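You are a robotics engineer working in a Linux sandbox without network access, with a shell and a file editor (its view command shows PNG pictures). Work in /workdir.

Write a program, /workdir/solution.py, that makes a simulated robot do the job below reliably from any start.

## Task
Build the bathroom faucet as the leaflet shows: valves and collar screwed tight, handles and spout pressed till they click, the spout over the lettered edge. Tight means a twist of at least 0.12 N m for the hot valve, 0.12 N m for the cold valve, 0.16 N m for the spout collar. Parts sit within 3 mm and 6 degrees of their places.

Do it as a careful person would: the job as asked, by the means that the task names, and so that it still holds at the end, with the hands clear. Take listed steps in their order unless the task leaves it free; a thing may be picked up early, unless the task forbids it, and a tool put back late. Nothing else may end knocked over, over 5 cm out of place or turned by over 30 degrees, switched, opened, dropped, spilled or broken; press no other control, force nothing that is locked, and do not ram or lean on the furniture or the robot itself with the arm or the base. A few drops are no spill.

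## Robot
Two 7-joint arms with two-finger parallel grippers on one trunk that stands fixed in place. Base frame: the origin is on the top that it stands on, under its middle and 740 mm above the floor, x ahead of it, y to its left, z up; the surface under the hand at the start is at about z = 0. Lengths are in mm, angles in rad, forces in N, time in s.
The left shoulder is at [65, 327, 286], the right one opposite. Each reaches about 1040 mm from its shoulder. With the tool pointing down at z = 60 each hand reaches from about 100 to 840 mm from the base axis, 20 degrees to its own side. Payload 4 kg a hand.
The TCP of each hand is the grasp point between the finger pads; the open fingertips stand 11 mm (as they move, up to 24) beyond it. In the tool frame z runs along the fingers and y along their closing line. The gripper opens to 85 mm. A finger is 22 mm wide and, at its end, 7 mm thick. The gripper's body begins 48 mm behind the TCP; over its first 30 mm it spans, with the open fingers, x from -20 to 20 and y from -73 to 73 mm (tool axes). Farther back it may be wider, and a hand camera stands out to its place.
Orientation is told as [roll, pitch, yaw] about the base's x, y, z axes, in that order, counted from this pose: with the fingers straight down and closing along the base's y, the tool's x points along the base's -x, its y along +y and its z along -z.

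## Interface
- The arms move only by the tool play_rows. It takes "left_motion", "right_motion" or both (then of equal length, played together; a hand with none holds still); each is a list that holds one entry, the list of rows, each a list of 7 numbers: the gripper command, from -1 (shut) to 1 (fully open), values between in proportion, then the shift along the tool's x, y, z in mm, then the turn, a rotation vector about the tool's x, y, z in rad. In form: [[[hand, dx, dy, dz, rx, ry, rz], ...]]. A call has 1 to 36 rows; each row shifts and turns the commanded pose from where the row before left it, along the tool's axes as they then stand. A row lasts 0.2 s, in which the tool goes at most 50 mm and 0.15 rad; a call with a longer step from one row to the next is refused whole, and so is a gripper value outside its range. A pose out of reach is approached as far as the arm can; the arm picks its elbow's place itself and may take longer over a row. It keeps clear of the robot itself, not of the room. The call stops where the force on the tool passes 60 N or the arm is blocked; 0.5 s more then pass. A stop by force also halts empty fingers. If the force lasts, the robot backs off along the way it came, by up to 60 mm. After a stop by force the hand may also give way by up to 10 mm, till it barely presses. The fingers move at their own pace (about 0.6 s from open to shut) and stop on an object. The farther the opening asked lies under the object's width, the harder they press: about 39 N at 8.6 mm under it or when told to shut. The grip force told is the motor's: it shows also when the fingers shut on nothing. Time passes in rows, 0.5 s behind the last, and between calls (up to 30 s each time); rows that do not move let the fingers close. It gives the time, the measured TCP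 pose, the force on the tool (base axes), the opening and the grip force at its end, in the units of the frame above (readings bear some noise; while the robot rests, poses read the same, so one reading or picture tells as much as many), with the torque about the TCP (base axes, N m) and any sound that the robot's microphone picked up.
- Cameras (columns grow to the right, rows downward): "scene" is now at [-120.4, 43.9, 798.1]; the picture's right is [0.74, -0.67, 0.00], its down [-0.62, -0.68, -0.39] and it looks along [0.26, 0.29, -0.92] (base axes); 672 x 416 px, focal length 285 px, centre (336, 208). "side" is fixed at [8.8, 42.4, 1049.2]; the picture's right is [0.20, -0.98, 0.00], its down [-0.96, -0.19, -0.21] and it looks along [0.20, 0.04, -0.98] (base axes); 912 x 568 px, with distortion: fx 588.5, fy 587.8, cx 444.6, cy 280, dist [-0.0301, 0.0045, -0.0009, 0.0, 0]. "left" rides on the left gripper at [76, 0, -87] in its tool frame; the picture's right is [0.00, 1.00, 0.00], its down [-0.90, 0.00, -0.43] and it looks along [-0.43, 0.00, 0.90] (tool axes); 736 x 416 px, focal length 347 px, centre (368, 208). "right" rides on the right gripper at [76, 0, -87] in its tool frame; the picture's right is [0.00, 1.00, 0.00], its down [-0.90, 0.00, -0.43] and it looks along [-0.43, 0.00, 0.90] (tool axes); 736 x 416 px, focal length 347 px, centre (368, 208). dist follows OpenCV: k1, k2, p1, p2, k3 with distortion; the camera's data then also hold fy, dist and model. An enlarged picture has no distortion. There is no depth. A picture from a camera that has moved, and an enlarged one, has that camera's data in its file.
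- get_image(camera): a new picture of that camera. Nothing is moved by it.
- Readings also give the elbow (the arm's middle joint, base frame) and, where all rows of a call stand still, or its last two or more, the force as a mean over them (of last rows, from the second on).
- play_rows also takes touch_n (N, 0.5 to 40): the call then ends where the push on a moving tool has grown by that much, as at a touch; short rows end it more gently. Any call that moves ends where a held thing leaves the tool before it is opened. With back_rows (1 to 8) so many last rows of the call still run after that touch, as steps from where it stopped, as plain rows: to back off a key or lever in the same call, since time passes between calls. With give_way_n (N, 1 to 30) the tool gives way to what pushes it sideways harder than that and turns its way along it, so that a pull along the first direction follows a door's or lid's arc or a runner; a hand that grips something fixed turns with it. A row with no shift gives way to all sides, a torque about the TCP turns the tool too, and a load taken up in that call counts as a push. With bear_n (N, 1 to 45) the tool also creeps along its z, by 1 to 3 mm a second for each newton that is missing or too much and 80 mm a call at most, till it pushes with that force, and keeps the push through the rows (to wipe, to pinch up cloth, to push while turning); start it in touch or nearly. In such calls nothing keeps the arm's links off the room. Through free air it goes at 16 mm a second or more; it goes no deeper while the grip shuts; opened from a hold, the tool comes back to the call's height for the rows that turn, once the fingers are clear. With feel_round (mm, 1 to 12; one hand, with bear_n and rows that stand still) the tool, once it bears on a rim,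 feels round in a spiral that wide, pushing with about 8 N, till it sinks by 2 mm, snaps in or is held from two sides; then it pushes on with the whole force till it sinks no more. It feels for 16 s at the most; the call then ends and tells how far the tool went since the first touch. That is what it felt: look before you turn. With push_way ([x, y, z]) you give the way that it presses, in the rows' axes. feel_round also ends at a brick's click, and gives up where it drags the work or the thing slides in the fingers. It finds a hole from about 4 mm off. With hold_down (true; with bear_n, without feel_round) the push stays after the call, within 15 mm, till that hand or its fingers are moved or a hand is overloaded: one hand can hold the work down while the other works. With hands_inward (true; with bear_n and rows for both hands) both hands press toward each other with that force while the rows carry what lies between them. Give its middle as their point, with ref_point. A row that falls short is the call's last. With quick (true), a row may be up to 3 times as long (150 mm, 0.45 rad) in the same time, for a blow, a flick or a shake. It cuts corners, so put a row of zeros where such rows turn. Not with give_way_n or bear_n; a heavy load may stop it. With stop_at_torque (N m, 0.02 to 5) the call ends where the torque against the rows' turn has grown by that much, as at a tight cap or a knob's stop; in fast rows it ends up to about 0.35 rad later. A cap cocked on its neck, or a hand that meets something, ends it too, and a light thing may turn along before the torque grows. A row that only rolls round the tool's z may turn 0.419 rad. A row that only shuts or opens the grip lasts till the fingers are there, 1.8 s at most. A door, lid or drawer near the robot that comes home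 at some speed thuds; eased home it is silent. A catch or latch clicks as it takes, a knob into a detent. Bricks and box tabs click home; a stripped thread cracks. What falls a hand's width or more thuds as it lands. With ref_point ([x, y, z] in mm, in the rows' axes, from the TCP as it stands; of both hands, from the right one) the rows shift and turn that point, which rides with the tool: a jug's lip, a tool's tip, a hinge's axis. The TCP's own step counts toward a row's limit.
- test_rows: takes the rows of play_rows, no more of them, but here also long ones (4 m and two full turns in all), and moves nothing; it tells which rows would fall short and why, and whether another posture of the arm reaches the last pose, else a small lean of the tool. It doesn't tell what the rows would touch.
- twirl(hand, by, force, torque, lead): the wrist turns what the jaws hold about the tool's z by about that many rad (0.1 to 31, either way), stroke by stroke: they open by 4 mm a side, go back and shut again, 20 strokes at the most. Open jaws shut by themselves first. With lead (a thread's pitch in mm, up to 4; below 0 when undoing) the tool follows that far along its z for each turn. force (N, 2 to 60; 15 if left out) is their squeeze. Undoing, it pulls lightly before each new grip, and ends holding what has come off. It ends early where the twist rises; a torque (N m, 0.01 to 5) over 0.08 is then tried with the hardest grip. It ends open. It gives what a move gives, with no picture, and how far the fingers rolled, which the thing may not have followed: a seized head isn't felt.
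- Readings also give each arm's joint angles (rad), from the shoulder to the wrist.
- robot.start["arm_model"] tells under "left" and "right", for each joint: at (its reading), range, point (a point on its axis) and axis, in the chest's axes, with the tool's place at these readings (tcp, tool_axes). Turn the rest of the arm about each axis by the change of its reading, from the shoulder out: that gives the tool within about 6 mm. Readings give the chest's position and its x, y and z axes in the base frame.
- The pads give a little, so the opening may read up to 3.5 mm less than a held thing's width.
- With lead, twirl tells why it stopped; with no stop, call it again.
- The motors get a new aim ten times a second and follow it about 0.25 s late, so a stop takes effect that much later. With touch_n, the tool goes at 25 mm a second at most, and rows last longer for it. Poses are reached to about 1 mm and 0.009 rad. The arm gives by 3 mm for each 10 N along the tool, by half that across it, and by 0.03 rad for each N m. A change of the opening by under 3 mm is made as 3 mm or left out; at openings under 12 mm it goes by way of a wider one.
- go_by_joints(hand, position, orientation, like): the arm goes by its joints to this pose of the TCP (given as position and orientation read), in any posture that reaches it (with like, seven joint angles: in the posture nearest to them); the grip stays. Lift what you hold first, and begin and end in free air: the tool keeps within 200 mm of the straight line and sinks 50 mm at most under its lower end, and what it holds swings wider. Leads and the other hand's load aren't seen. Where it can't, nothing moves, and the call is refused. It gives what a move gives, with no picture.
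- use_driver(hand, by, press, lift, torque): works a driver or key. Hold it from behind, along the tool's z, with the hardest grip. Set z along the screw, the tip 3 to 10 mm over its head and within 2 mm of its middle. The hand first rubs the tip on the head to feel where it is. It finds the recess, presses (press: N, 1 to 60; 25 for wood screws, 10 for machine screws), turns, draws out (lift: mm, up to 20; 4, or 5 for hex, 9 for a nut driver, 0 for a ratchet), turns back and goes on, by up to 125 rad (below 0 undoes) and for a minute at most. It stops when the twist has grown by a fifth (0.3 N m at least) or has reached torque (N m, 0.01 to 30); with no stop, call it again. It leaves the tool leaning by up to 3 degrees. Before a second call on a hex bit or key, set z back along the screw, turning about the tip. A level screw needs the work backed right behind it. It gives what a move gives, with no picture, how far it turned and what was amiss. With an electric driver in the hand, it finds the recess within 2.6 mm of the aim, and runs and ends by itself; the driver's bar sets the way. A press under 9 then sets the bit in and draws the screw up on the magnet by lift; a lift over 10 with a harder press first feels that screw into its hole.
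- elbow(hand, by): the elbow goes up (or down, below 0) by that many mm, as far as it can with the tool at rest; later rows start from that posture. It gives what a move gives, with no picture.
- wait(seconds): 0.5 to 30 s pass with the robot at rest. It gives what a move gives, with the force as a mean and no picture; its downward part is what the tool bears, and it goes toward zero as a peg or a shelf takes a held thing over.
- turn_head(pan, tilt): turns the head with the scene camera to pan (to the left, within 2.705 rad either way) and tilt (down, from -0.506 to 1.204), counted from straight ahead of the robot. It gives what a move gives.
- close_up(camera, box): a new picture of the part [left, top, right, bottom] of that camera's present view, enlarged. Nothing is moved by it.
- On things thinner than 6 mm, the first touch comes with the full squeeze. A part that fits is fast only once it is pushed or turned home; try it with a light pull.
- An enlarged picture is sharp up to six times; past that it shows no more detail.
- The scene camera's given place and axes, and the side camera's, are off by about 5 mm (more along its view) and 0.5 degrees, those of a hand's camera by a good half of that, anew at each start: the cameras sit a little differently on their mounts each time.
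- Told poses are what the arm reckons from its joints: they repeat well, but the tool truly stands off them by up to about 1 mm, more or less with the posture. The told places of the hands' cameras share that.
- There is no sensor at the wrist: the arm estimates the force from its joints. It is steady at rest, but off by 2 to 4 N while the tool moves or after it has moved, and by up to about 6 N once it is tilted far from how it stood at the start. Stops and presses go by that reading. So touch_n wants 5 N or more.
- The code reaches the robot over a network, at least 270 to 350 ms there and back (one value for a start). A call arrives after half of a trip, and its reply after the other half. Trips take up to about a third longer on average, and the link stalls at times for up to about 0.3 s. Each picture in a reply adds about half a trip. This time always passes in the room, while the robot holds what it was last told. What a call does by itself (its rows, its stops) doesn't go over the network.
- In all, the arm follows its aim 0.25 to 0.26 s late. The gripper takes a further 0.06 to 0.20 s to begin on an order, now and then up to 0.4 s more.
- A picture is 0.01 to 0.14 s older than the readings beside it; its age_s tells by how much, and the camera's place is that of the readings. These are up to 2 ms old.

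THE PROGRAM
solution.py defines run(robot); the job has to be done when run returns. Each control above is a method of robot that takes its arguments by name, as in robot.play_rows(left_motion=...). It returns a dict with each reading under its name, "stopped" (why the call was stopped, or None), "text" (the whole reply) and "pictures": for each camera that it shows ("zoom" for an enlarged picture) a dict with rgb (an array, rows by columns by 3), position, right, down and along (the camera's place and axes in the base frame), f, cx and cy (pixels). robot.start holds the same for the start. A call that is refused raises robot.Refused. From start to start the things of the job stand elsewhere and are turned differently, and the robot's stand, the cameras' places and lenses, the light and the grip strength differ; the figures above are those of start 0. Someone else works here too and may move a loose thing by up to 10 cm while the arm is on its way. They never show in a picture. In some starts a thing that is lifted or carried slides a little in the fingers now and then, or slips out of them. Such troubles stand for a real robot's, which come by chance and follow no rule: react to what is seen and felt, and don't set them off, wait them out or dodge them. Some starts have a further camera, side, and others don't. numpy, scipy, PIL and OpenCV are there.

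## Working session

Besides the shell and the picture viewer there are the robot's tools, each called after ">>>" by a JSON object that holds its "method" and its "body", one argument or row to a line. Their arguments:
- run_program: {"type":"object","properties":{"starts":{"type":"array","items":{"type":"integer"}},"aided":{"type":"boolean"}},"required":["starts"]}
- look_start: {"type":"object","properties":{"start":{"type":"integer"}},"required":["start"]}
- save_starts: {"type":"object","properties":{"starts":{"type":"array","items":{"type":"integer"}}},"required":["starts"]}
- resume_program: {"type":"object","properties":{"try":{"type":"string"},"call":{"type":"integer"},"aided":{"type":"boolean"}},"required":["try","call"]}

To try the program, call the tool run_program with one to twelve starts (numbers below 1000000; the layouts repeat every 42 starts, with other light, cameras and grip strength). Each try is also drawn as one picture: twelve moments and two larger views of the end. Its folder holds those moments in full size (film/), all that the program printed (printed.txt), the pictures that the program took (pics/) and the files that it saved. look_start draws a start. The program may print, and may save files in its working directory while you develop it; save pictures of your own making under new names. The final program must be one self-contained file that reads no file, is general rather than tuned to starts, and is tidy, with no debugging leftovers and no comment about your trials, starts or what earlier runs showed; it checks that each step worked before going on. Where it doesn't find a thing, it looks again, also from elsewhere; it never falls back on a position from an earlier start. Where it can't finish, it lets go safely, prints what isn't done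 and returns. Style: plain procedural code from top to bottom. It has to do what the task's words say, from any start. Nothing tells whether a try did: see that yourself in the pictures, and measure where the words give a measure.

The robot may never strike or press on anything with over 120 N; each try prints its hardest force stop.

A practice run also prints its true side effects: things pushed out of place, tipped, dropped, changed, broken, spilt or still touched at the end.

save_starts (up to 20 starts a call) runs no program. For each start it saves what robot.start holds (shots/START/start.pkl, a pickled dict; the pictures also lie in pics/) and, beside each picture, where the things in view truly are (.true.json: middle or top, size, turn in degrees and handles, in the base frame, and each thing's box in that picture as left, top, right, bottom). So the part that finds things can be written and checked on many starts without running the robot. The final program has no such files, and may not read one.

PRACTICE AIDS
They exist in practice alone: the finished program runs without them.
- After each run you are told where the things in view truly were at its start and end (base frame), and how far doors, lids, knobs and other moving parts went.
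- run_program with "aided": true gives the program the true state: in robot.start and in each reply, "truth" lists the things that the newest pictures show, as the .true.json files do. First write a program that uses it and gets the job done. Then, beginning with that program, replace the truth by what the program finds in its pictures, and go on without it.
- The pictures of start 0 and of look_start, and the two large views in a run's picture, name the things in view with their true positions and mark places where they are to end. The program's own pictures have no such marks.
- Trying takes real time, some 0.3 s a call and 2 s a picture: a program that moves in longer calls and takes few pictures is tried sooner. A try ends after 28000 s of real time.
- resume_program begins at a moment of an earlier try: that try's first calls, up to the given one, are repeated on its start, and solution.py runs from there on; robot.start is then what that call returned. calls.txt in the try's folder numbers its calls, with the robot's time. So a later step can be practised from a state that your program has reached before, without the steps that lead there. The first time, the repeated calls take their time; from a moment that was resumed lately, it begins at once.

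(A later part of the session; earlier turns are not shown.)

```bash
cd /workdir; sed -n 1,700p solution.py
```

```text
"""Build the bathroom faucet: valves, collar, covers, handles, plug rod, spout.

Lengths are in mm and angles in rad.  A pose is a 4 x 4 matrix in the base frame.  A part's frame
has its origin in the middle of its lower end and z along its axis.  The plate's frame lies on the
table under the middle port, with x away from the lettered edge and y toward HOT.
"""
import contextlib
import functools
import itertools
import math
import re
from types import SimpleNamespace

import cv2
import numpy as np
from scipy.spatial.transform import Rotation

HANDS = ("left", "right")
ROUND = ("hot valve", "cold valve", "collar", "first cover", "second cover", "hot handle", "cold handle", "rod")
PARTS = ROUND + ("spout",)
BLOCKS = ("spout block", "valve block")
X, Y, Z = np.eye(3)
TOOL_DOWN = np.diag([-1.0, 1.0, -1.0])
FULL_WIDTH = 85.2

# Solids of each kind of thing: (x, y, z from, z to, half length, half width, corner radius).
SOLIDS = {
    "valve": [(0, 0, 0, 12, 9.2, 9.2, 9.2), (0, 0, 12, 28, 11.9, 11.9, 11.9), (0, 0, 28, 52, 4, 4, 4)],
    "collar": [(0, 0, 0, 26.5, 19, 19, 19)],
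    "cover": [(0, 0, 0, 37.3, 20, 20, 20)],
    "handle": [(0, 0, 0, 26, 19, 19, 19)],
    "rod": [(0, 0, 0, 55, 2.5, 2.5, 2.5), (0, 0, 55, 73, 7.5, 7.5, 7.5)],
    "spout end": [(0, 0, 0, 29, 7.7, 7.7, 7.7), (0, 0, 29, 35.8, 12, 12, 12), (0, 0, 35.8, 104, 7.9, 7.9, 7.9)],
    "plate": [(0, 0, 0, 18, 65, 130, 0), (0, 0, 18, 38, 28, 103, 28), (38, 0, 18, 38, 15, 15, 0),
              (0, 75, 38, 52, 16, 16, 16), (0, -75, 38, 52, 16, 16, 16),
              (0, 0, 38, 60, 13.3, 13.3, 13.3), (38, 0, 38, 68, 6.5, 6.5, 6.5)],
    "valve block": [(0, 0, 0, 20, 30, 60, 0)],
    "spout block": [(0, 0, 0, 34, 45, 70, 0)],
    "leaflet": [(48, 0, 0, 297, 48, 210, 0)],
    "wall": [(500, 0, -700, 2000, 500, 3000, 0)],
}
SOLIDS["spout"] = SOLIDS["spout end"] + [(70, 0, 89, 105.7, 9.5, 9.5, 9.5)]
LABELS = [(-46, y, 18, 18.2, 10, 25, 0) for y in (75, -75)]
MIDDLES = {"collar": (0, 0, 13), "handle": (0, 0, 13), "rod": (0, 0, 55), "spout": (25, 0, 90)}
# What shows in pictures: rims (x, y, z, radius), round walls (colour, x, y, z from, z to, radius) and
# rings on flat faces (colour, x, y, z, radius, facing up or down).  "tint" is red for hot and blue for cold.
RIMS = {
    "valve": [(0, 0, 0, 8.5), (0, 0, 52, 3.6), (0, 0, 28, 4), (0, 0, 12, 9.2)],
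    "collar": [(0, 0, 26.5, 10), (0, 0, 26.5, 18.1), (0, 0, 25, 8.5), (0, 0, 25.5, 19), (0, 0, 0.5, 19), (0, 0, 0, 15)],
    "cover": [(0, 0, 37.3, 5), (0, 0, 37.3, 18.5), (0, 0, 35.7, 20), (0, 0, 0.5, 20), (0, 0, 0, 17)],
    "handle": [(0, 0, 26, 10), (0, 0, 25.8, 16), (0, 0, 22.8, 19), (0, 0, 0.5, 19), (0, 0, 0, 4.5)],
    "rod": [(0, 0, 73, 5.45), (0, 0, 70.8, 7.45), (0, 0, 56.7, 7.45), (0, 0, 0, 2)],
    "spout": [(0, 0, 35.8, 12), (0, 0, 29, 12), (0, 0, 2.2, 7.7), (70, 0, 105.7, 9.5), (70, 0, 89, 9.5)],
    "spout end": [(0, 0, z, r) for z, r in ((2.2, 7.7), (9.3, 7.8), (16.4, 7.8), (29, 12), (35.8, 12), (37.8, 10),
                                            (37.8, 7.9))],
    "plate": [(0, y, z, r) for y in (75, -75) for z, r in ((52, 10.45), (52, 15), (51, 9.45), (51, 16))]
    + [(0, 0, 60, 8.95), (0, 0, 60, 12.3), (0, 0, 59, 7.95), (0, 0, 59, 13.3), (38, 0, 68.1, 4.43), (38, 0, 68.1, 6.57)]
    + [(x, y, 19.7, 3.6) for x in (53, -53) for y in (118, -118)],
}
WALLS = {
    "valve": [("tint", 0, 0, 13, 27, 12.3), ("brass", 0, 0, 1, 12, 9.2), ("brass", 0, 0, 29, 51, 4)],
    "collar": [("black", 0, 0, 1, 25, 19)],
    "cover": [("grey", 0, 0, 1, 35, 20)],
    "handle": [("tint", 0, 0, 1, 22, 19)],
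    "rod": [("grey", 0, 0, 57, 70.5, 7.45), ("grey", 0, 0, 1, 56, 2.55)],
    "spout": [("grey", 0, 0, 40, 103.7, 7.9), ("grey", 70, 0, 89, 105, 9.5), ("brass", 0, 0, 1, 28, 7.7)],
    "spout end": [("brass", 0, 0, 1, 28, 7.7), ("grey", 0, 0, 40, 62, 7.9)],
}
FACES = {
    "valve": [("tint", 0, 0, 28, 8, 1), ("brass", 0, 0, 52, 1, 1)],
    "collar": [("black", 0, 0, 26.5, 14, 1), ("black", 0, 0, 0, 17, -1)],
    "cover": [("grey", 0, 0, 37.3, 9, 1), ("grey", 0, 0, 37.3, 15, 1), ("grey", 0, 0, 0, 18.5, -1)],
    "handle": [("tint", 0, 0, 26, 13.5, 1), ("grey", 0, 0, 26, 5, 1),
               ("tint", 0, 0, 0, 12, -1), ("tint", 0, 0, 0, 8, -1)],
    "rod": [("grey", 0, 0, 73, 2.5, 1)],
    "plate": [("brass", 0, 0, 60, 10.5, 1), ("brass", 0, 75, 52, 12.7, 1), ("brass", 0, -75, 52, 12.7, 1),
              ("red", -46, 75, 18, 8, 1), ("blue", -46, -75, 18, 8, 1)]
    + [("grey", x, y, 18, 6, 1) for x, y in ((-48, 0), (-35, 116), (-35, -116), (52, 95), (52, -95))],
    "valve block": [("wood", 0, y, 20, 24, 1) for y in (-30, 30)],
    "spout block": [("wood", x, y, 34, 12, 1) for x in (-27, 27) for y in (-52, 0, 52)],
    "leaflet": [("grey", 0.505 * z, y, z, 1, 1) for z in (12, 130, 250) for y in (0, -195, -100, 100, 195)]
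    + [("table", -30, y, 0, 10, 1) for y in (-170, -60, 60, 170)],
}
for block in BLOCKS:
    FACES[block] += [("table", x * (SOLIDS[block][0][4] + 28), y * (SOLIDS[block][0][5] + 28), 0, 6, 1)
                     for x, y in ((1, 0), (-1, 0), (0, 1), (0, -1))]
HUES = {"red": (2, 15), "blue": (215, 20), "brass": (42, 22), "wood": (31, 14)}
# How finely each kind of thing is looked for (mm), and in how many headings.
GRAINS = {"valve": (3, 24), "collar": (3, 16), "cover": (3, 16), "handle": (3, 16), "rod": (2.5, 48), "spout": (4, 48),
          "plate": (7, 72), "valve block": (5, 36), "spout block": (5, 48), "leaflet": (12, 90)}
# Heights at which a fallen part may lie: the table, the plate or the valve block, the deck or the spout block.
LEVELS = (0, 19, 36)
LEAFLET_LEAN, HEX_CORNER, BEND_MIDDLE, BEND_RADIUS, BLOCK_HOLE = 0.468, 13.4, (35, 0, 103.7), 35, (0, 37, 5)
MAST_FOOT = [(0, 0, 0, 45, 50, 50, 50), (0, 0, 45, 125, 40, 35, 20), (-15, 0, 92, 125, 85, 28, 10)]
HEAD = [(-60, 0, 680, 900, 150, 150, 140)]

# Where a part is gripped: height on its axis, width there, lowest height for a fingertip, how far off its axis
# the tool may be and the camera has to be when it is fitted, and whether it can be stood on the table.
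GRIPS = {kind: SimpleNamespace(height=h, width=w, lowest=low, slant=slant, sight=sight, stands=stands)
         for kind, h, w, low, slant, sight, stands in [
             ("valve", 20, 26.5, 7, 1.25, 0, False), ("collar", 16, 38, 6, 0.3, 0, True),
             ("cover", 24, 40, 14, 0.55, 0, True), ("handle", 16, 38, 6, 0.55, 0, True),
             ("rod", 66, 15, 56, 1.0, 0.22, False), ("spout", 92, 16, 80, 1.0, 0, False),
             ("lying spout", 78, 16, 50, 1.0, 0.5, False), ("bend", 0, 17.5, -99, 0, 0, False)]}
# Where a part goes in the plate's frame: x, y, and the height of its lower end where it enters, where it
# comes to rest by itself, and where it is home.
SEATS = {name: SimpleNamespace(x=x, y=y, entry=entry, rest=rest, home=home) for name, x, y, entry, rest, home in [
    ("hot valve", 0, 75, 52, 46, 40), ("cold valve", 0, -75, 52, 46, 40), ("collar", 0, 0, 60, 46, 38),
    ("first cover", 0, 75, 92, 38, 38), ("second cover", 0, -75, 92, 38, 38), ("hot handle", 0, 75, 92, 78, 77),
    ("cold handle", 0, -75, 92, 78, 77), ("rod", 38, 0, 68, 38, 38), ("spout", 0, 0, 64, 37.6, 36.3)]}
PITCHES, TWIST, ASKEW = {"valve": 1.5, "collar": 2.0}, 0.35, 0.06
# The robot keeps these balls of the hand off its own mast and feet, whatever the opening.
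GUARD = np.array([(0, 48, 4, 9), (0, -48, 4, 9), (0, 60, -40, 21), (0, -60, -40, 21), (0, 45, -70, 30),
                  (0, -45, -70, 30), (80, 0, -99, 23), (0, 0, -120, 56), (0, 0, -190, 56)], float)
TURNS = np.arange(24) * math.pi / 12
SWIVELS = (0, 0.4, -0.4, 0.8, -0.8)
LEANS = (0, 0.79, -0.79, 0.26, -0.26, 0.52, -0.52, 0.66, -0.66, 0.92, -0.92)
HOVER, JAW_ROOM, SURE = 60.0, 11.0, 0.4
PARKED = np.array([0, -0.35, 0, 0.9, 0, 1.3, 1.57])

MOUNT = np.array([[0, -0.90283, -0.43001, 76.3], [1, 0, 0, 0], [0, -0.43001, 0.90283, -86.8], [0, 0, 0, 1]])

S = SimpleNamespace()


class Trouble(Exception):
    """A step did not work out."""


# ---------------------------------------------------------------- geometry

def unit(v):
    v = np.asarray(v, float)
    return v / np.maximum(np.linalg.norm(v, axis=-1, keepdims=True), 1e-9)


def rot(vector):
    return cv2.Rodrigues(np.asarray(vector, float))[0]


def rotvec(matrix):
    return Rotation.from_matrix(matrix).as_rotvec()


def frame(at=(0, 0, 0), axes=None):
    pose = np.eye(4)
    pose[:3, 3] = at
    if axes is not None:
        pose[:3, :3] = axes
    return pose


def flat(x, y, yaw=0.0, z=0.0):
    return frame((x, y, z), rot(Z * yaw))


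def inverse(pose):
    return frame(-pose[:3, :3].T @ pose[:3, 3], pose[:3, :3].T)


def apply(pose, points):
    return np.asarray(points, float) @ pose[:3, :3].T + pose[:3, 3]


def moved(pose, shift):
    return frame(shift) @ pose


def turned(pose, vector, about):
    """The pose turned by a rotation vector about a point, both in the base frame."""
    return frame(about) @ frame(axes=rot(vector)) @ frame(-np.asarray(about, float)) @ pose


def heading(vector):
    return math.atan2(vector[1], vector[0])


def wrap(angle):
    return (angle + math.pi) % (2 * math.pi) - math.pi


def angle_between(a, b):
    return math.acos(float(np.clip(unit(a) @ unit(b), -1, 1)))


def turn_onto(a, b):
    """The shortest rotation vector that takes direction a to direction b."""
    return unit(np.cross(a, b)) * angle_between(a, b)


def gap(a, b):
    """Distance and angle between two poses."""
    return np.linalg.norm(a[:3, 3] - b[:3, 3]), np.linalg.norm(rotvec(a[:3, :3].T @ b[:3, :3]))


def placed(pose, solids):
    return [(pose @ frame((x, y, (z0 + z1) / 2)), (hx, hy, (z1 - z0) / 2, r))
            for x, y, z0, z1, hx, hy, r in solids]


def rod_between(a, b, radius):
    axes = rot(turn_onto(Z, b - a + [1e-6, 0, 0]))
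    return frame((a + b) / 2, axes), (radius, radius, np.linalg.norm(b - a) / 2, radius)


def distance(solids, points):
    """Signed distance from each point to the nearest solid."""
    flat_points = np.asarray(points, float).reshape(-1, 3)
    best = np.full(len(flat_points), 100.0)
    for pose, (hx, hy, hz, r) in solids:
        offset = flat_points - pose[:3, 3]
        near = np.flatnonzero((np.abs(offset) < np.abs(pose[:3, :3]) @ (hx, hy, hz) + 100).all(1))
        q = np.abs(offset[near] @ pose[:3, :3]) - (hx - r, hy - r, hz)
        side = np.hypot(*np.maximum(q[:, :2], 0).T) + np.minimum(q[:, :2].max(1), 0) - r
        d = np.hypot(np.maximum(side, 0), np.maximum(q[:, 2], 0)) + np.minimum(np.maximum(side, q[:, 2]), 0)
        best[near] = np.minimum(best[near], d)
    return best.reshape(np.shape(points)[:-1])


def kind_of(name):
    return name if name in SOLIDS else name.split()[-1]


def middle_of(name, pose):
    return pose[..., :3, 3] + pose[..., :3, :3] @ MIDDLES.get(kind_of(name), (0, 0, 20))


def solids_of(name, pose):
    if name == "leaflet":
        pose = pose @ frame(axes=rot(Y * LEAFLET_LEAN))
    bend = [apply(pose, BEND_MIDDLE + BEND_RADIUS * (X * math.cos(a) + Z * math.sin(a)))
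            for a in np.linspace(0, math.pi, 8) if name == "spout"]
    return placed(pose, SOLIDS[kind_of(name)]) + [rod_between(a, b, 7.3) for a, b in zip(bend, bend[1:])]


def things_about(skip=()):
    return [s for name, pose in S.things.items() if name not in skip for s in solids_of(name, pose)]


# ---------------------------------------------------------------- the arms: kinematics and clearance

def arm_model(hand):
    """Joint axes and tool of one arm with all joints at zero, in the base frame."""
    told = S.robot.start["arm_model"][hand]
    pose = frame(S.robot.start["chest position"], np.array(S.robot.start["chest axes"]).T)
    points, axes = [], []
    for at, point, axis in zip(told["at"], told["point"], told["axis"]):
        points.append(apply(pose, point))
        axes.append(pose[:3, :3] @ unit(axis))
        pose = pose @ turned(np.eye(4), -at * unit(axis), point)
    points, axes = np.array(points), np.array(axes)
    tool = pose @ frame(told["tcp"], np.array(told["tool_axes"]).T)
    tool[:3, :3] = Rotation.from_matrix(tool[:3, :3]).as_matrix()
    limits = np.array(told["range"]) + np.outer([0.12, 0.1, 0.12, 0.04, 0.12, 0.06, 0.1], [1, -1])
    limits[[3, 5], 0] = 0.18
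    return SimpleNamespace(points=points, axes=axes, tool=tool, limits=limits, signs=np.sign(axes.sum(1)),
                           shoulder=np.r_[points[0, :2], points[1, 2]], upper=points[3, 2] - points[1, 2],
                           fore=points[5, 2] - points[3, 2], wrist=tool[2, 3] - points[5, 2])


def forward(hand, q):
    """Tool poses, joint places and joint axes for rows of joint angles."""
    arm = S.arms[hand]
    q = np.atleast_2d(q)
    pose = np.tile(np.eye(4), (len(q), 1, 1))
    points, axes = [], []
    for point, axis, angle in zip(arm.points, arm.axes, q.T):
        points.append(pose[:, :3, :3] @ point + pose[:, :3, 3])
        axes.append(pose[:, :3, :3] @ axis)
        step = np.tile(np.eye(4), (len(q), 1, 1))
        step[:, :3, :3] = Rotation.from_rotvec(np.outer(angle, axis)).as_matrix()
        step[:, :3, 3] = point - step[:, :3, :3] @ point
        pose = pose @ step
    return pose @ arm.tool, np.stack(points, 1), np.stack(axes, 1)


def polish(hand, q, poses, rounds=3):
    """Newton steps that bring rows of joint angles to their poses; also tells which got there."""
    for last in [False] * rounds + [True]:
        tool, points, axes = forward(hand, q)
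        miss = np.c_[(poses[:, :3, 3] - tool[:, :3, 3]) / 300,
                     rotvec(poses[:, :3, :3] @ tool[:, :3, :3].transpose(0, 2, 1))]
        if last:
            limits = S.arms[hand].limits
            return q, (np.abs(miss).max(1) < 0.004) & ((q > limits[:, 0]) & (q < limits[:, 1])).all(1)
        jac = np.concatenate([np.cross(axes, tool[:, None, :3, 3] - points) / 300, axes], 2)
        pull = np.linalg.solve(jac.transpose(0, 2, 1) @ jac + 1e-4 * np.eye(6), miss[..., None])
        q = q + np.clip((jac @ pull)[..., 0], -0.4, 0.4)


def zyz(matrices, sign):
    b = sign * np.arccos(np.clip(matrices[:, 2, 2], -1, 1))
    a = np.arctan2(sign * matrices[:, 1, 2], sign * matrices[:, 0, 2])
    c = np.arctan2(sign * matrices[:, 2, 1], -sign * matrices[:, 2, 0])
    return np.c_[a, b, c]


def in_reach(hand, poses):
    """A quick test by the distance from shoulder to wrist."""
    arm = S.arms[hand]
    span = np.linalg.norm(poses[..., :3, 3] - arm.wrist * poses[..., :3, 2] - arm.shoulder, axis=-1)
    most, least = np.sqrt(arm.upper ** 2 + arm.fore ** 2 + 2 * arm.upper * arm.fore * np.cos(arm.limits[3]))
    return (span > least) & (span < most)


def postures(hand, pose):
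    """Joint angles that put the tool at the pose, with the elbow up or swung a little aside."""
    arm = S.arms[hand]
    if not in_reach(hand, pose):
        return np.zeros((0, 7))
    reach = pose[:3, 3] - arm.wrist * pose[:3, 2] - arm.shoulder
    span, along = np.linalg.norm(reach), unit(reach)
    lift = math.acos((arm.upper ** 2 + span ** 2 - arm.fore ** 2) / (2 * arm.upper * span))
< truncated lines 314-356 >
... + placed(tool[0], [(15, 0, -170, 25, 82, 75, 40)])


def trunk_solids():
    solids = placed(np.eye(4), MAST_FOOT) + [rod_between(np.array([0, 0, 110]), np.array([-150, 0, 690]), 30)]
    for arm in S.arms.values():
        x, y, z = arm.shoulder
        solids += placed(np.eye(4), [(x, y, 0, z, 47, 47, 47), (x, y, z - 70, z + 50, 62, 62, 62)])
    return solids


def other(hand):
    return HANDS[hand == "left"]


def robot_about(hand, posture=None):
    """Trunk, head and the whole other arm, as it stands or in the given posture."""
    posture = joints(other(hand)) if posture is None else posture
    return trunk_solids() + placed(np.eye(4), HEAD) + arm_solids(other(hand), posture)


def tool_clearance(poses, balls, solids):
    """The least gap between the balls and the solids or the table, for each tool pose."""
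    at, guard = (poses[:, None, :3, 3] + b[:, :3] @ poses[:, :3, :3].transpose(0, 2, 1) for b in (balls, GUARD))
    return np.minimum((np.minimum(distance(solids, at), at[..., 2]) - balls[:, 3]).min(1),
                      (distance(S.posts, guard) - GUARD[:, 3]).min(1))


def arm_clearance(hand, q, balls, solids):
    """The same for rows of joint angles, in two columns: for the links and for the hand."""
    tool, points, _ = forward(hand, q)
    shoulder, elbow, wrist = S.arms[hand].shoulder, points[:, 3], points[:, 5]
    links = [shoulder + t * (elbow - shoulder) for t in np.linspace(0.42, 1, 5)]
    links += [elbow + t * (wrist - elbow) for t in np.linspace(0.2, 1, 5)]
    links = np.stack(links, 1)
    free = (np.minimum(distance(solids, links), links[..., 2]) - 66).min(1)
    at = tool[:, None, :3, 3] + balls[:, :3] @ tool[:, :3, :3].transpose(0, 2, 1) - shoulder
    upper = unit(elbow - shoulder)[:, None]
    t = np.clip((at * upper).sum(2, keepdims=True), 0, S.arms[hand].upper)
    own = (np.linalg.norm(at - t * upper, axis=2) - balls[:, 3] - 52).min(1)
    return np.c_[free, np.minimum(own, tool_clearance(tool, balls, solids))]


def between(a, b, step=25.0, turn=0.2):
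    """Poses along the straight way from a to b, without a."""
    far, angle = gap(a, b)
    n = max(1, math.ceil(far / step), math.ceil(angle / turn))
    vector = rotvec(a[:3, :3].T @ b[:3, :3])
    return [frame(a[:3, 3] + t * (b[:3, 3] - a[:3, 3]), a[:3, :3] @ rot(t * vector)) for t in np.arange(1, n + 1) / n]


def best_posture(hand, poses, balls, solids):
    """The best posture at the first pose from which the tool can follow the others, with its cost."""
    q = start = postures(hand, poses[0])
    if not len(q):
        return None
    arm = S.arms[hand]
    free, slack = arm_clearance(hand, q, balls, solids).min(1), np.full(len(q), 0.4)
    for pose in [p for a, b in zip(poses, poses[1:]) for p in between(a, b, 25, 0.3)]:
        q, ok = polish(hand, q, np.tile(pose, (len(q), 1, 1)))
        free = np.where(ok, np.minimum(free, arm_clearance(hand, q, balls, solids).min(1)), -1)
        slack = np.minimum(slack, np.minimum(q - arm.limits[:, 0], arm.limits[:, 1] - q).min(1))
    if free.max() < 0:
        return None
    height = forward(hand, start)[1][:, 3, 2]
    cost = (0.15 * np.abs(start - joints(hand)).max(1) + 0.1 * np.abs(start[:, [2, 4]]).sum(1) + 2 * (0.4 - slack)
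            + (height.max() - height) / 300 + 1 / (1 + np.maximum(free, 0)) + 100 * (free < 0))
    return start[cost.argmin()], cost.min()


def joint_line(a, b, step=0.03):
    return np.linspace(a, b, max(2, math.ceil(np.abs(b - a).max() / step) + 1))


def raised(hand, q, shift):
    """The posture reached by shifting the tool, as a list that is empty if there is none."""
    pose = forward(hand, q)[0][0]
    for at in between(pose, moved(pose, shift)):
        (q,), ok = polish(hand, q[None], at[None], 2)
    return [q] if ok[0] else []


def grow(hand, start, goal, clear):
    """Grow trees of free postures from start and goal till they meet; gives the way between them, or None."""
    trees, low, high = ([[start]], [[goal]]), *S.arms[hand].limits.T

    def reach_out(tree, target, most):
        way = min(tree, key=lambda way: np.linalg.norm((way[-1] - target) * (3, 3, 2, 2, 1, 1, 0.5)))
        q = joint_line(way[-1], target)[:most]
        count = np.r_[clear(q), False].argmin()
        tree += [way + [q[k]] for k in range(count - 1, 2, -12)]
        return way + [q[max(count - 1, 0)]], count == len(q)

    for attempt in range(500):
        mine, theirs = trees[attempt % 2], trees[1 - attempt % 2]
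        base = mine[S.random.integers(len(mine))][-1]
        targets = raised(hand, base, 50 * (S.random.normal(size=3) + Z)) * (attempt % 6 < 2)
        wander = (PARKED if attempt % 6 < 4 else base) + S.random.uniform(-1, 1, 7) * (1.6, 0.9, 1, 0.9, 1, 0.9, 2.5)
        out, _ = reach_out(mine, (targets or [np.clip(wander, low, high)])[0], 35)
        back, met = reach_out(theirs, out[-1], None)
        if met:
            return (out + back[-2::-1])[::-1 if attempt % 2 else 1]
    return None


def route(hand, goal, balls, solids):
    """Postures that lead clear of everything from the present one to the goal."""
    start = joints(hand)
    room, ends = arm_clearance(hand, np.array([start, goal]), balls, solids), forward(hand, [start, goal])[0][:, :3, 3]

    def clear(q):
        away = np.linalg.norm(forward(hand, q)[0][:, None, :3, 3] - ends, axis=2)
        need = (room - 1.5 + care * away[..., None]).min(1)
        return (arm_clearance(hand, q, balls, solids) > np.minimum(need, (0, 7 + 45 * care))).all(1)

    def passable(way):
        return all(clear(joint_line(a, b)).all() for a, b in zip(way, way[1:]))

    middles = [[]]
    for rise in (40, 90, 160, 240):
        first, middle, last = (raised(hand, q, Z * rise) for q in (start, (start + goal) / 2, goal))
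        middles += [middle, first, last, first + last]
    for care in (0.15, 0.06, 0.02):
        ways = ([start, *middle, goal] for middle in middles)
        way = next(filter(passable, ways), None) or grow(hand, start, goal, clear)
        if way:
            short = [start]
            while len(way) > 1:
                way = way[next(k for k in range(len(way) - 1, 0, -1) if k == 1 or passable([way[0], way[k]])):]
                short.append(way[0])
            return short[1:]
    raise Trouble(f"no free way for the {hand} arm")


# ---------------------------------------------------------------- moving

def call(control, **arguments):
    reply = getattr(S.robot, control)(**arguments)
    if "left_position" in reply:
        S.now = reply
    S.clicked |= bool(re.search("heard:.*(?:snap|click)", reply["text"]))
    return reply


def joints(hand):
    return np.array(S.now[hand + "_joint angles"], float)


def opening(hand):
    return S.now[hand + "_gripper_width"]


def force(hand):
    return np.array(S.now[hand + "_force"], float)


def tool_pose(hand):
    return frame(S.now[hand + "_position"],
                 Rotation.from_euler("xyz", S.now[hand + "_orientation"]).as_matrix() @ TOOL_DOWN)


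def rows_through(hand, poses, step=45.0, turn=0.13):
    rows, at = [], S.aim[hand]
    for goal in poses:
        for pose in between(at, goal, step, turn):
            change = inverse(at) @ pose
            rows.append([S.grip[hand], *change[:3, 3].tolist(), *rotvec(change[:3, :3]).tolist()])
            at = pose
    return rows


def play(hand, rows, **options):
    """Play rows and keep track of the commanded pose; returns the last reply."""
    for first in range(0, len(rows), 36):
        reply = call("play_rows", **{hand + "_motion": [rows[first:first + 36]]}, **options)
        for row in rows[first:first + 36]:
            S.aim[hand] = S.aim[hand] @ frame(row[1:4], rot(row[4:]))
        far, angle = gap(S.aim[hand], tool_pose(hand))
        if reply["stopped"] or "bear_n" in options or far > 6 or angle > 0.06:
            S.aim[hand] = tool_pose(hand)
        if reply["stopped"]:
            break
    return reply


def glide(hand, *poses, step=45.0, turn=0.13, **options):
    """Move the tool straight through the poses."""
    return play(hand, rows_through(hand, poses, step, turn), **options)


def set_opening(hand, width):
    S.grip[hand] = float(np.clip(2 * width / FULL_WIDTH - 1, -1, 1))
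    return play(hand, [[S.grip[hand], 0, 0, 0, 0, 0, 0]])


def present_balls(hand):
    balls = hand_balls(opening(hand))
    if S.held and S.held.hand == hand:
        balls = np.vstack([balls, load_balls(S.held.name, S.held.in_tool)])
    return balls


def travel(hand, goal):
    """Go by the joints, round everything known, to a posture."""
    if len(S.bumps) > 2:
        raise Trouble("the arms keep meeting something unseen")
    for posture in route(hand, goal, present_balls(hand), things_about() + robot_about(hand) + S.fences + S.bumps):
        hop(hand, posture)


def go_by_joints(hand, posture):
    pose = forward(hand, posture)[0][0]
    reply = call("go_by_joints", hand=hand, position=pose[:3, 3].tolist(), like=posture.tolist(),
                 orientation=Rotation.from_matrix(pose[:3, :3] @ TOOL_DOWN).as_euler("xyz").tolist())
    S.aim[hand] = tool_pose(hand) if reply["stopped"] else pose
    return reply["stopped"]


def hop(hand, posture, splits=3):
    """Go straight by the joints, in halves where the robot won't; if the arm meets something, back off and note it."""
    start = joints(hand)
    if np.abs(posture - start).max() < 0.004:
        return
    way = forward(hand, joint_line(start, posture, 0.1))[0]
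    tcp = way[:, :3, 3]
    bulge = np.linalg.norm(tcp - np.linspace(tcp[0], tcp[-1], len(tcp)), axis=1).max()
    if not splits or (bulge < 130 and tcp[:, 2].min() > min(tcp[0, 2], tcp[-1, 2]) - 35):
        try:
            stopped = go_by_joints(hand, posture)
        except S.robot.Refused as refusal:
            if not splits:
                raise Trouble(f"the {hand} arm can't go there: {refusal}")
        else:
            if stopped and "left the tool" not in stopped:
                here = tool_pose(hand)[:3, 3]
                S.bumps += placed(frame(here + 70 * unit(tcp[-1] - here)), [(0, 0, -70, 70, 70, 70, 70)])
                go_by_joints(hand, start)
            if stopped:
                raise Trouble(f"the {hand} arm was stopped: {stopped}")
            if np.linalg.norm(np.diff(forward(hand, [posture, joints(hand)])[1][:, 3], axis=0)) > 60:
                raise Trouble(f"the {hand} arm took another posture")
            return
    hop(hand, (start + posture) / 2, splits - 1)
    hop(hand, posture, splits - 1)


def park(hand):
    """Hold the arm up and back, out of the other's way and out of the head camera's view."""
    if not parked(hand):
        travel(hand, np.r_[PARKED[:6], math.copysign(PARKED[6], joints(hand)[6])])


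def parked(hand):
    return np.abs(joints(hand) - PARKED)[:6].max() < 0.1


def go(stance):
    """Make room for the arm and bring it to the first pose of a planned way."""
    park(other(stance.hand))
    travel(stance.hand, stance.posture)


def begin(robot):
    S.robot, S.now, S.held, S.clicked, S.chance = robot, robot.start, None, False, 0
    S.things, S.last_seen, S.plates, S.toppled, S.done = {}, {}, {}, set(), []
    S.head_error, S.misses, S.fences, S.bumps = np.eye(4), [], [], []
    S.random = np.random.default_rng(0)
    S.arms = {hand: arm_model(hand) for hand in HANDS}
    S.posts = placed(np.eye(4), [(0, 0, -50, 720, 33, 33, 33)]
                     + [(*arm.shoulder[:2], -50, 290, 54, 54, 54) for arm in S.arms.values()])
    S.offsets = {hand: [] for hand in HANDS}
    S.mount = {hand: MOUNT for hand in HANDS}
    S.aim = {hand: tool_pose(hand) for hand in HANDS}
    S.grip = {hand: 1.0 for hand in HANDS}


# ---------------------------------------------------------------- pictures and outlines

def view_of(picture):
    axes = Rotation.from_matrix(np.c_[picture["right"], picture["down"], picture["along"]]).as_matrix()
    return SimpleNamespace(pose=frame(picture["position"], axes), f=picture["f"], rgb=picture["rgb"], maps={},
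                           middle=np.array([picture["cx"], picture["cy"]]) - 0.5, hiding=[],
                           clear=np.ones(picture["rgb"].shape[:2], np.uint8),
                           soft=cv2.GaussianBlur(picture["rgb"].astype(np.float32), (0, 0), 0.9))


def project(view, points):
    seen = (points - view.pose[:3, 3]) @ view.pose[:3, :3]
    return view.middle + view.f * seen[..., :2] / np.maximum(seen[..., 2:], 1.0)


def rays(view, pixels):
    seen = (np.asarray(pixels, float) - view.middle) / view.f
    return unit(np.concatenate([seen, np.ones_like(seen[..., :1])], -1) @ view.pose[:3, :3].T)


def in_picture(view, pixels, margin=3):
    return ((pixels > margin) & (pixels < np.array(view.rgb.shape[1::-1]) - 1 - margin)).all(-1)


def snap(camera, point=None, radius=None):
    """A new picture, enlarged to show a ball about a point if one is given, and what of the robot is in it."""
    if point is None:
        view = view_of(call("get_image", camera=camera)["pictures"][camera])
    else:
        lens = S.robot.start["pictures"][camera]
        size = np.array(lens["rgb"].shape[1::-1], float)
        seen = apply(inverse(S.head if camera == "scene" else tool_pose(camera) @ S.mount[camera]), point)
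        depth = max(seen[2], 40)
        half = size / 2 * np.clip(2 * radius * lens["f"] / depth / size[1], 1 / 6, 1)
        middle = np.clip((lens["cx"], lens["cy"]) + lens["f"] * seen[:2] / depth, half, size - half)
        box = np.r_[middle - half, middle + half].tolist()
        view = view_of(call("close_up", camera=camera, box=box)["pictures"]["zoom"])
    view.hiding = trunk_solids()
    for hand in HANDS:
        view.hiding += arm_solids(hand, joints(hand))[:2 if hand == camera else None]
    if camera == "scene":
        S.head, view.pose = view.pose, S.head_error @ view.pose
    else:
        # The told place of a hand's camera is steadier than the tool's reading, but stands off it a little.
        tool = view.pose @ inverse(MOUNT)
        S.offsets[camera].append(S.now[camera + "_position"] - tool[:3, 3])
        view.tool = S.aim[camera] = moved(tool, np.mean(S.offsets[camera][:6], 0))
        view.pose = view.tool @ S.mount[camera]
        view.hiding += finger_solids(view.tool, opening(camera))
    return view


def ring(middle, radius, axes=(X, Y), span=2 * math.pi, step=2.2):
    count = max(12, int(radius * span / step))
    a = span * (np.arange(count)[:, None] + 0.5) / count
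    return (middle + radius * (np.cos(a) * axes[0] + np.sin(a) * axes[1]), np.cos(a) * axes[1] - np.sin(a) * axes[0])


def line(a, b, step=2.2):
    a, b = np.array(a, float), np.array(b, float)
    count = max(2, int(np.linalg.norm(b - a) / step))
    return a + (b - a) * (np.arange(count)[:, None] + 0.5) / count, np.tile(unit(b - a), (count, 1))


def oblong(x0, x1, y0, y1, z, step=4.0):
    corners = [(x0, y0, z), (x1, y0, z), (x1, y1, z), (x0, y1, z)]
    return [line(corners[k - 1], corners[k], step) for k in range(4)]
```

```bash
cd /workdir; cp solution.py /tmp/solution_040.py; grep -n "S.posts\|S.head" solution.py
```

```text
381:                      (distance(S.posts, guard) - GUARD[:, 3]).min(1))
621:    S.head_error, S.misses, S.fences, S.bumps = np.eye(4), [], [], []
624:    S.posts = placed(np.eye(4), [(0, 0, -50, 720, 33, 33, 33)]
663:        seen = apply(inverse(S.head if camera == "scene" else tool_pose(camera) @ S.mount[camera]), point)
673:        S.head, view.pose = view.pose, S.head_error @ view.pose
1493:                S.head_error = found.pose @ inverse(S.things["plate"])
1494:                S.things = {name: S.head_error @ pose for name, pose in S.things.items()}
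```

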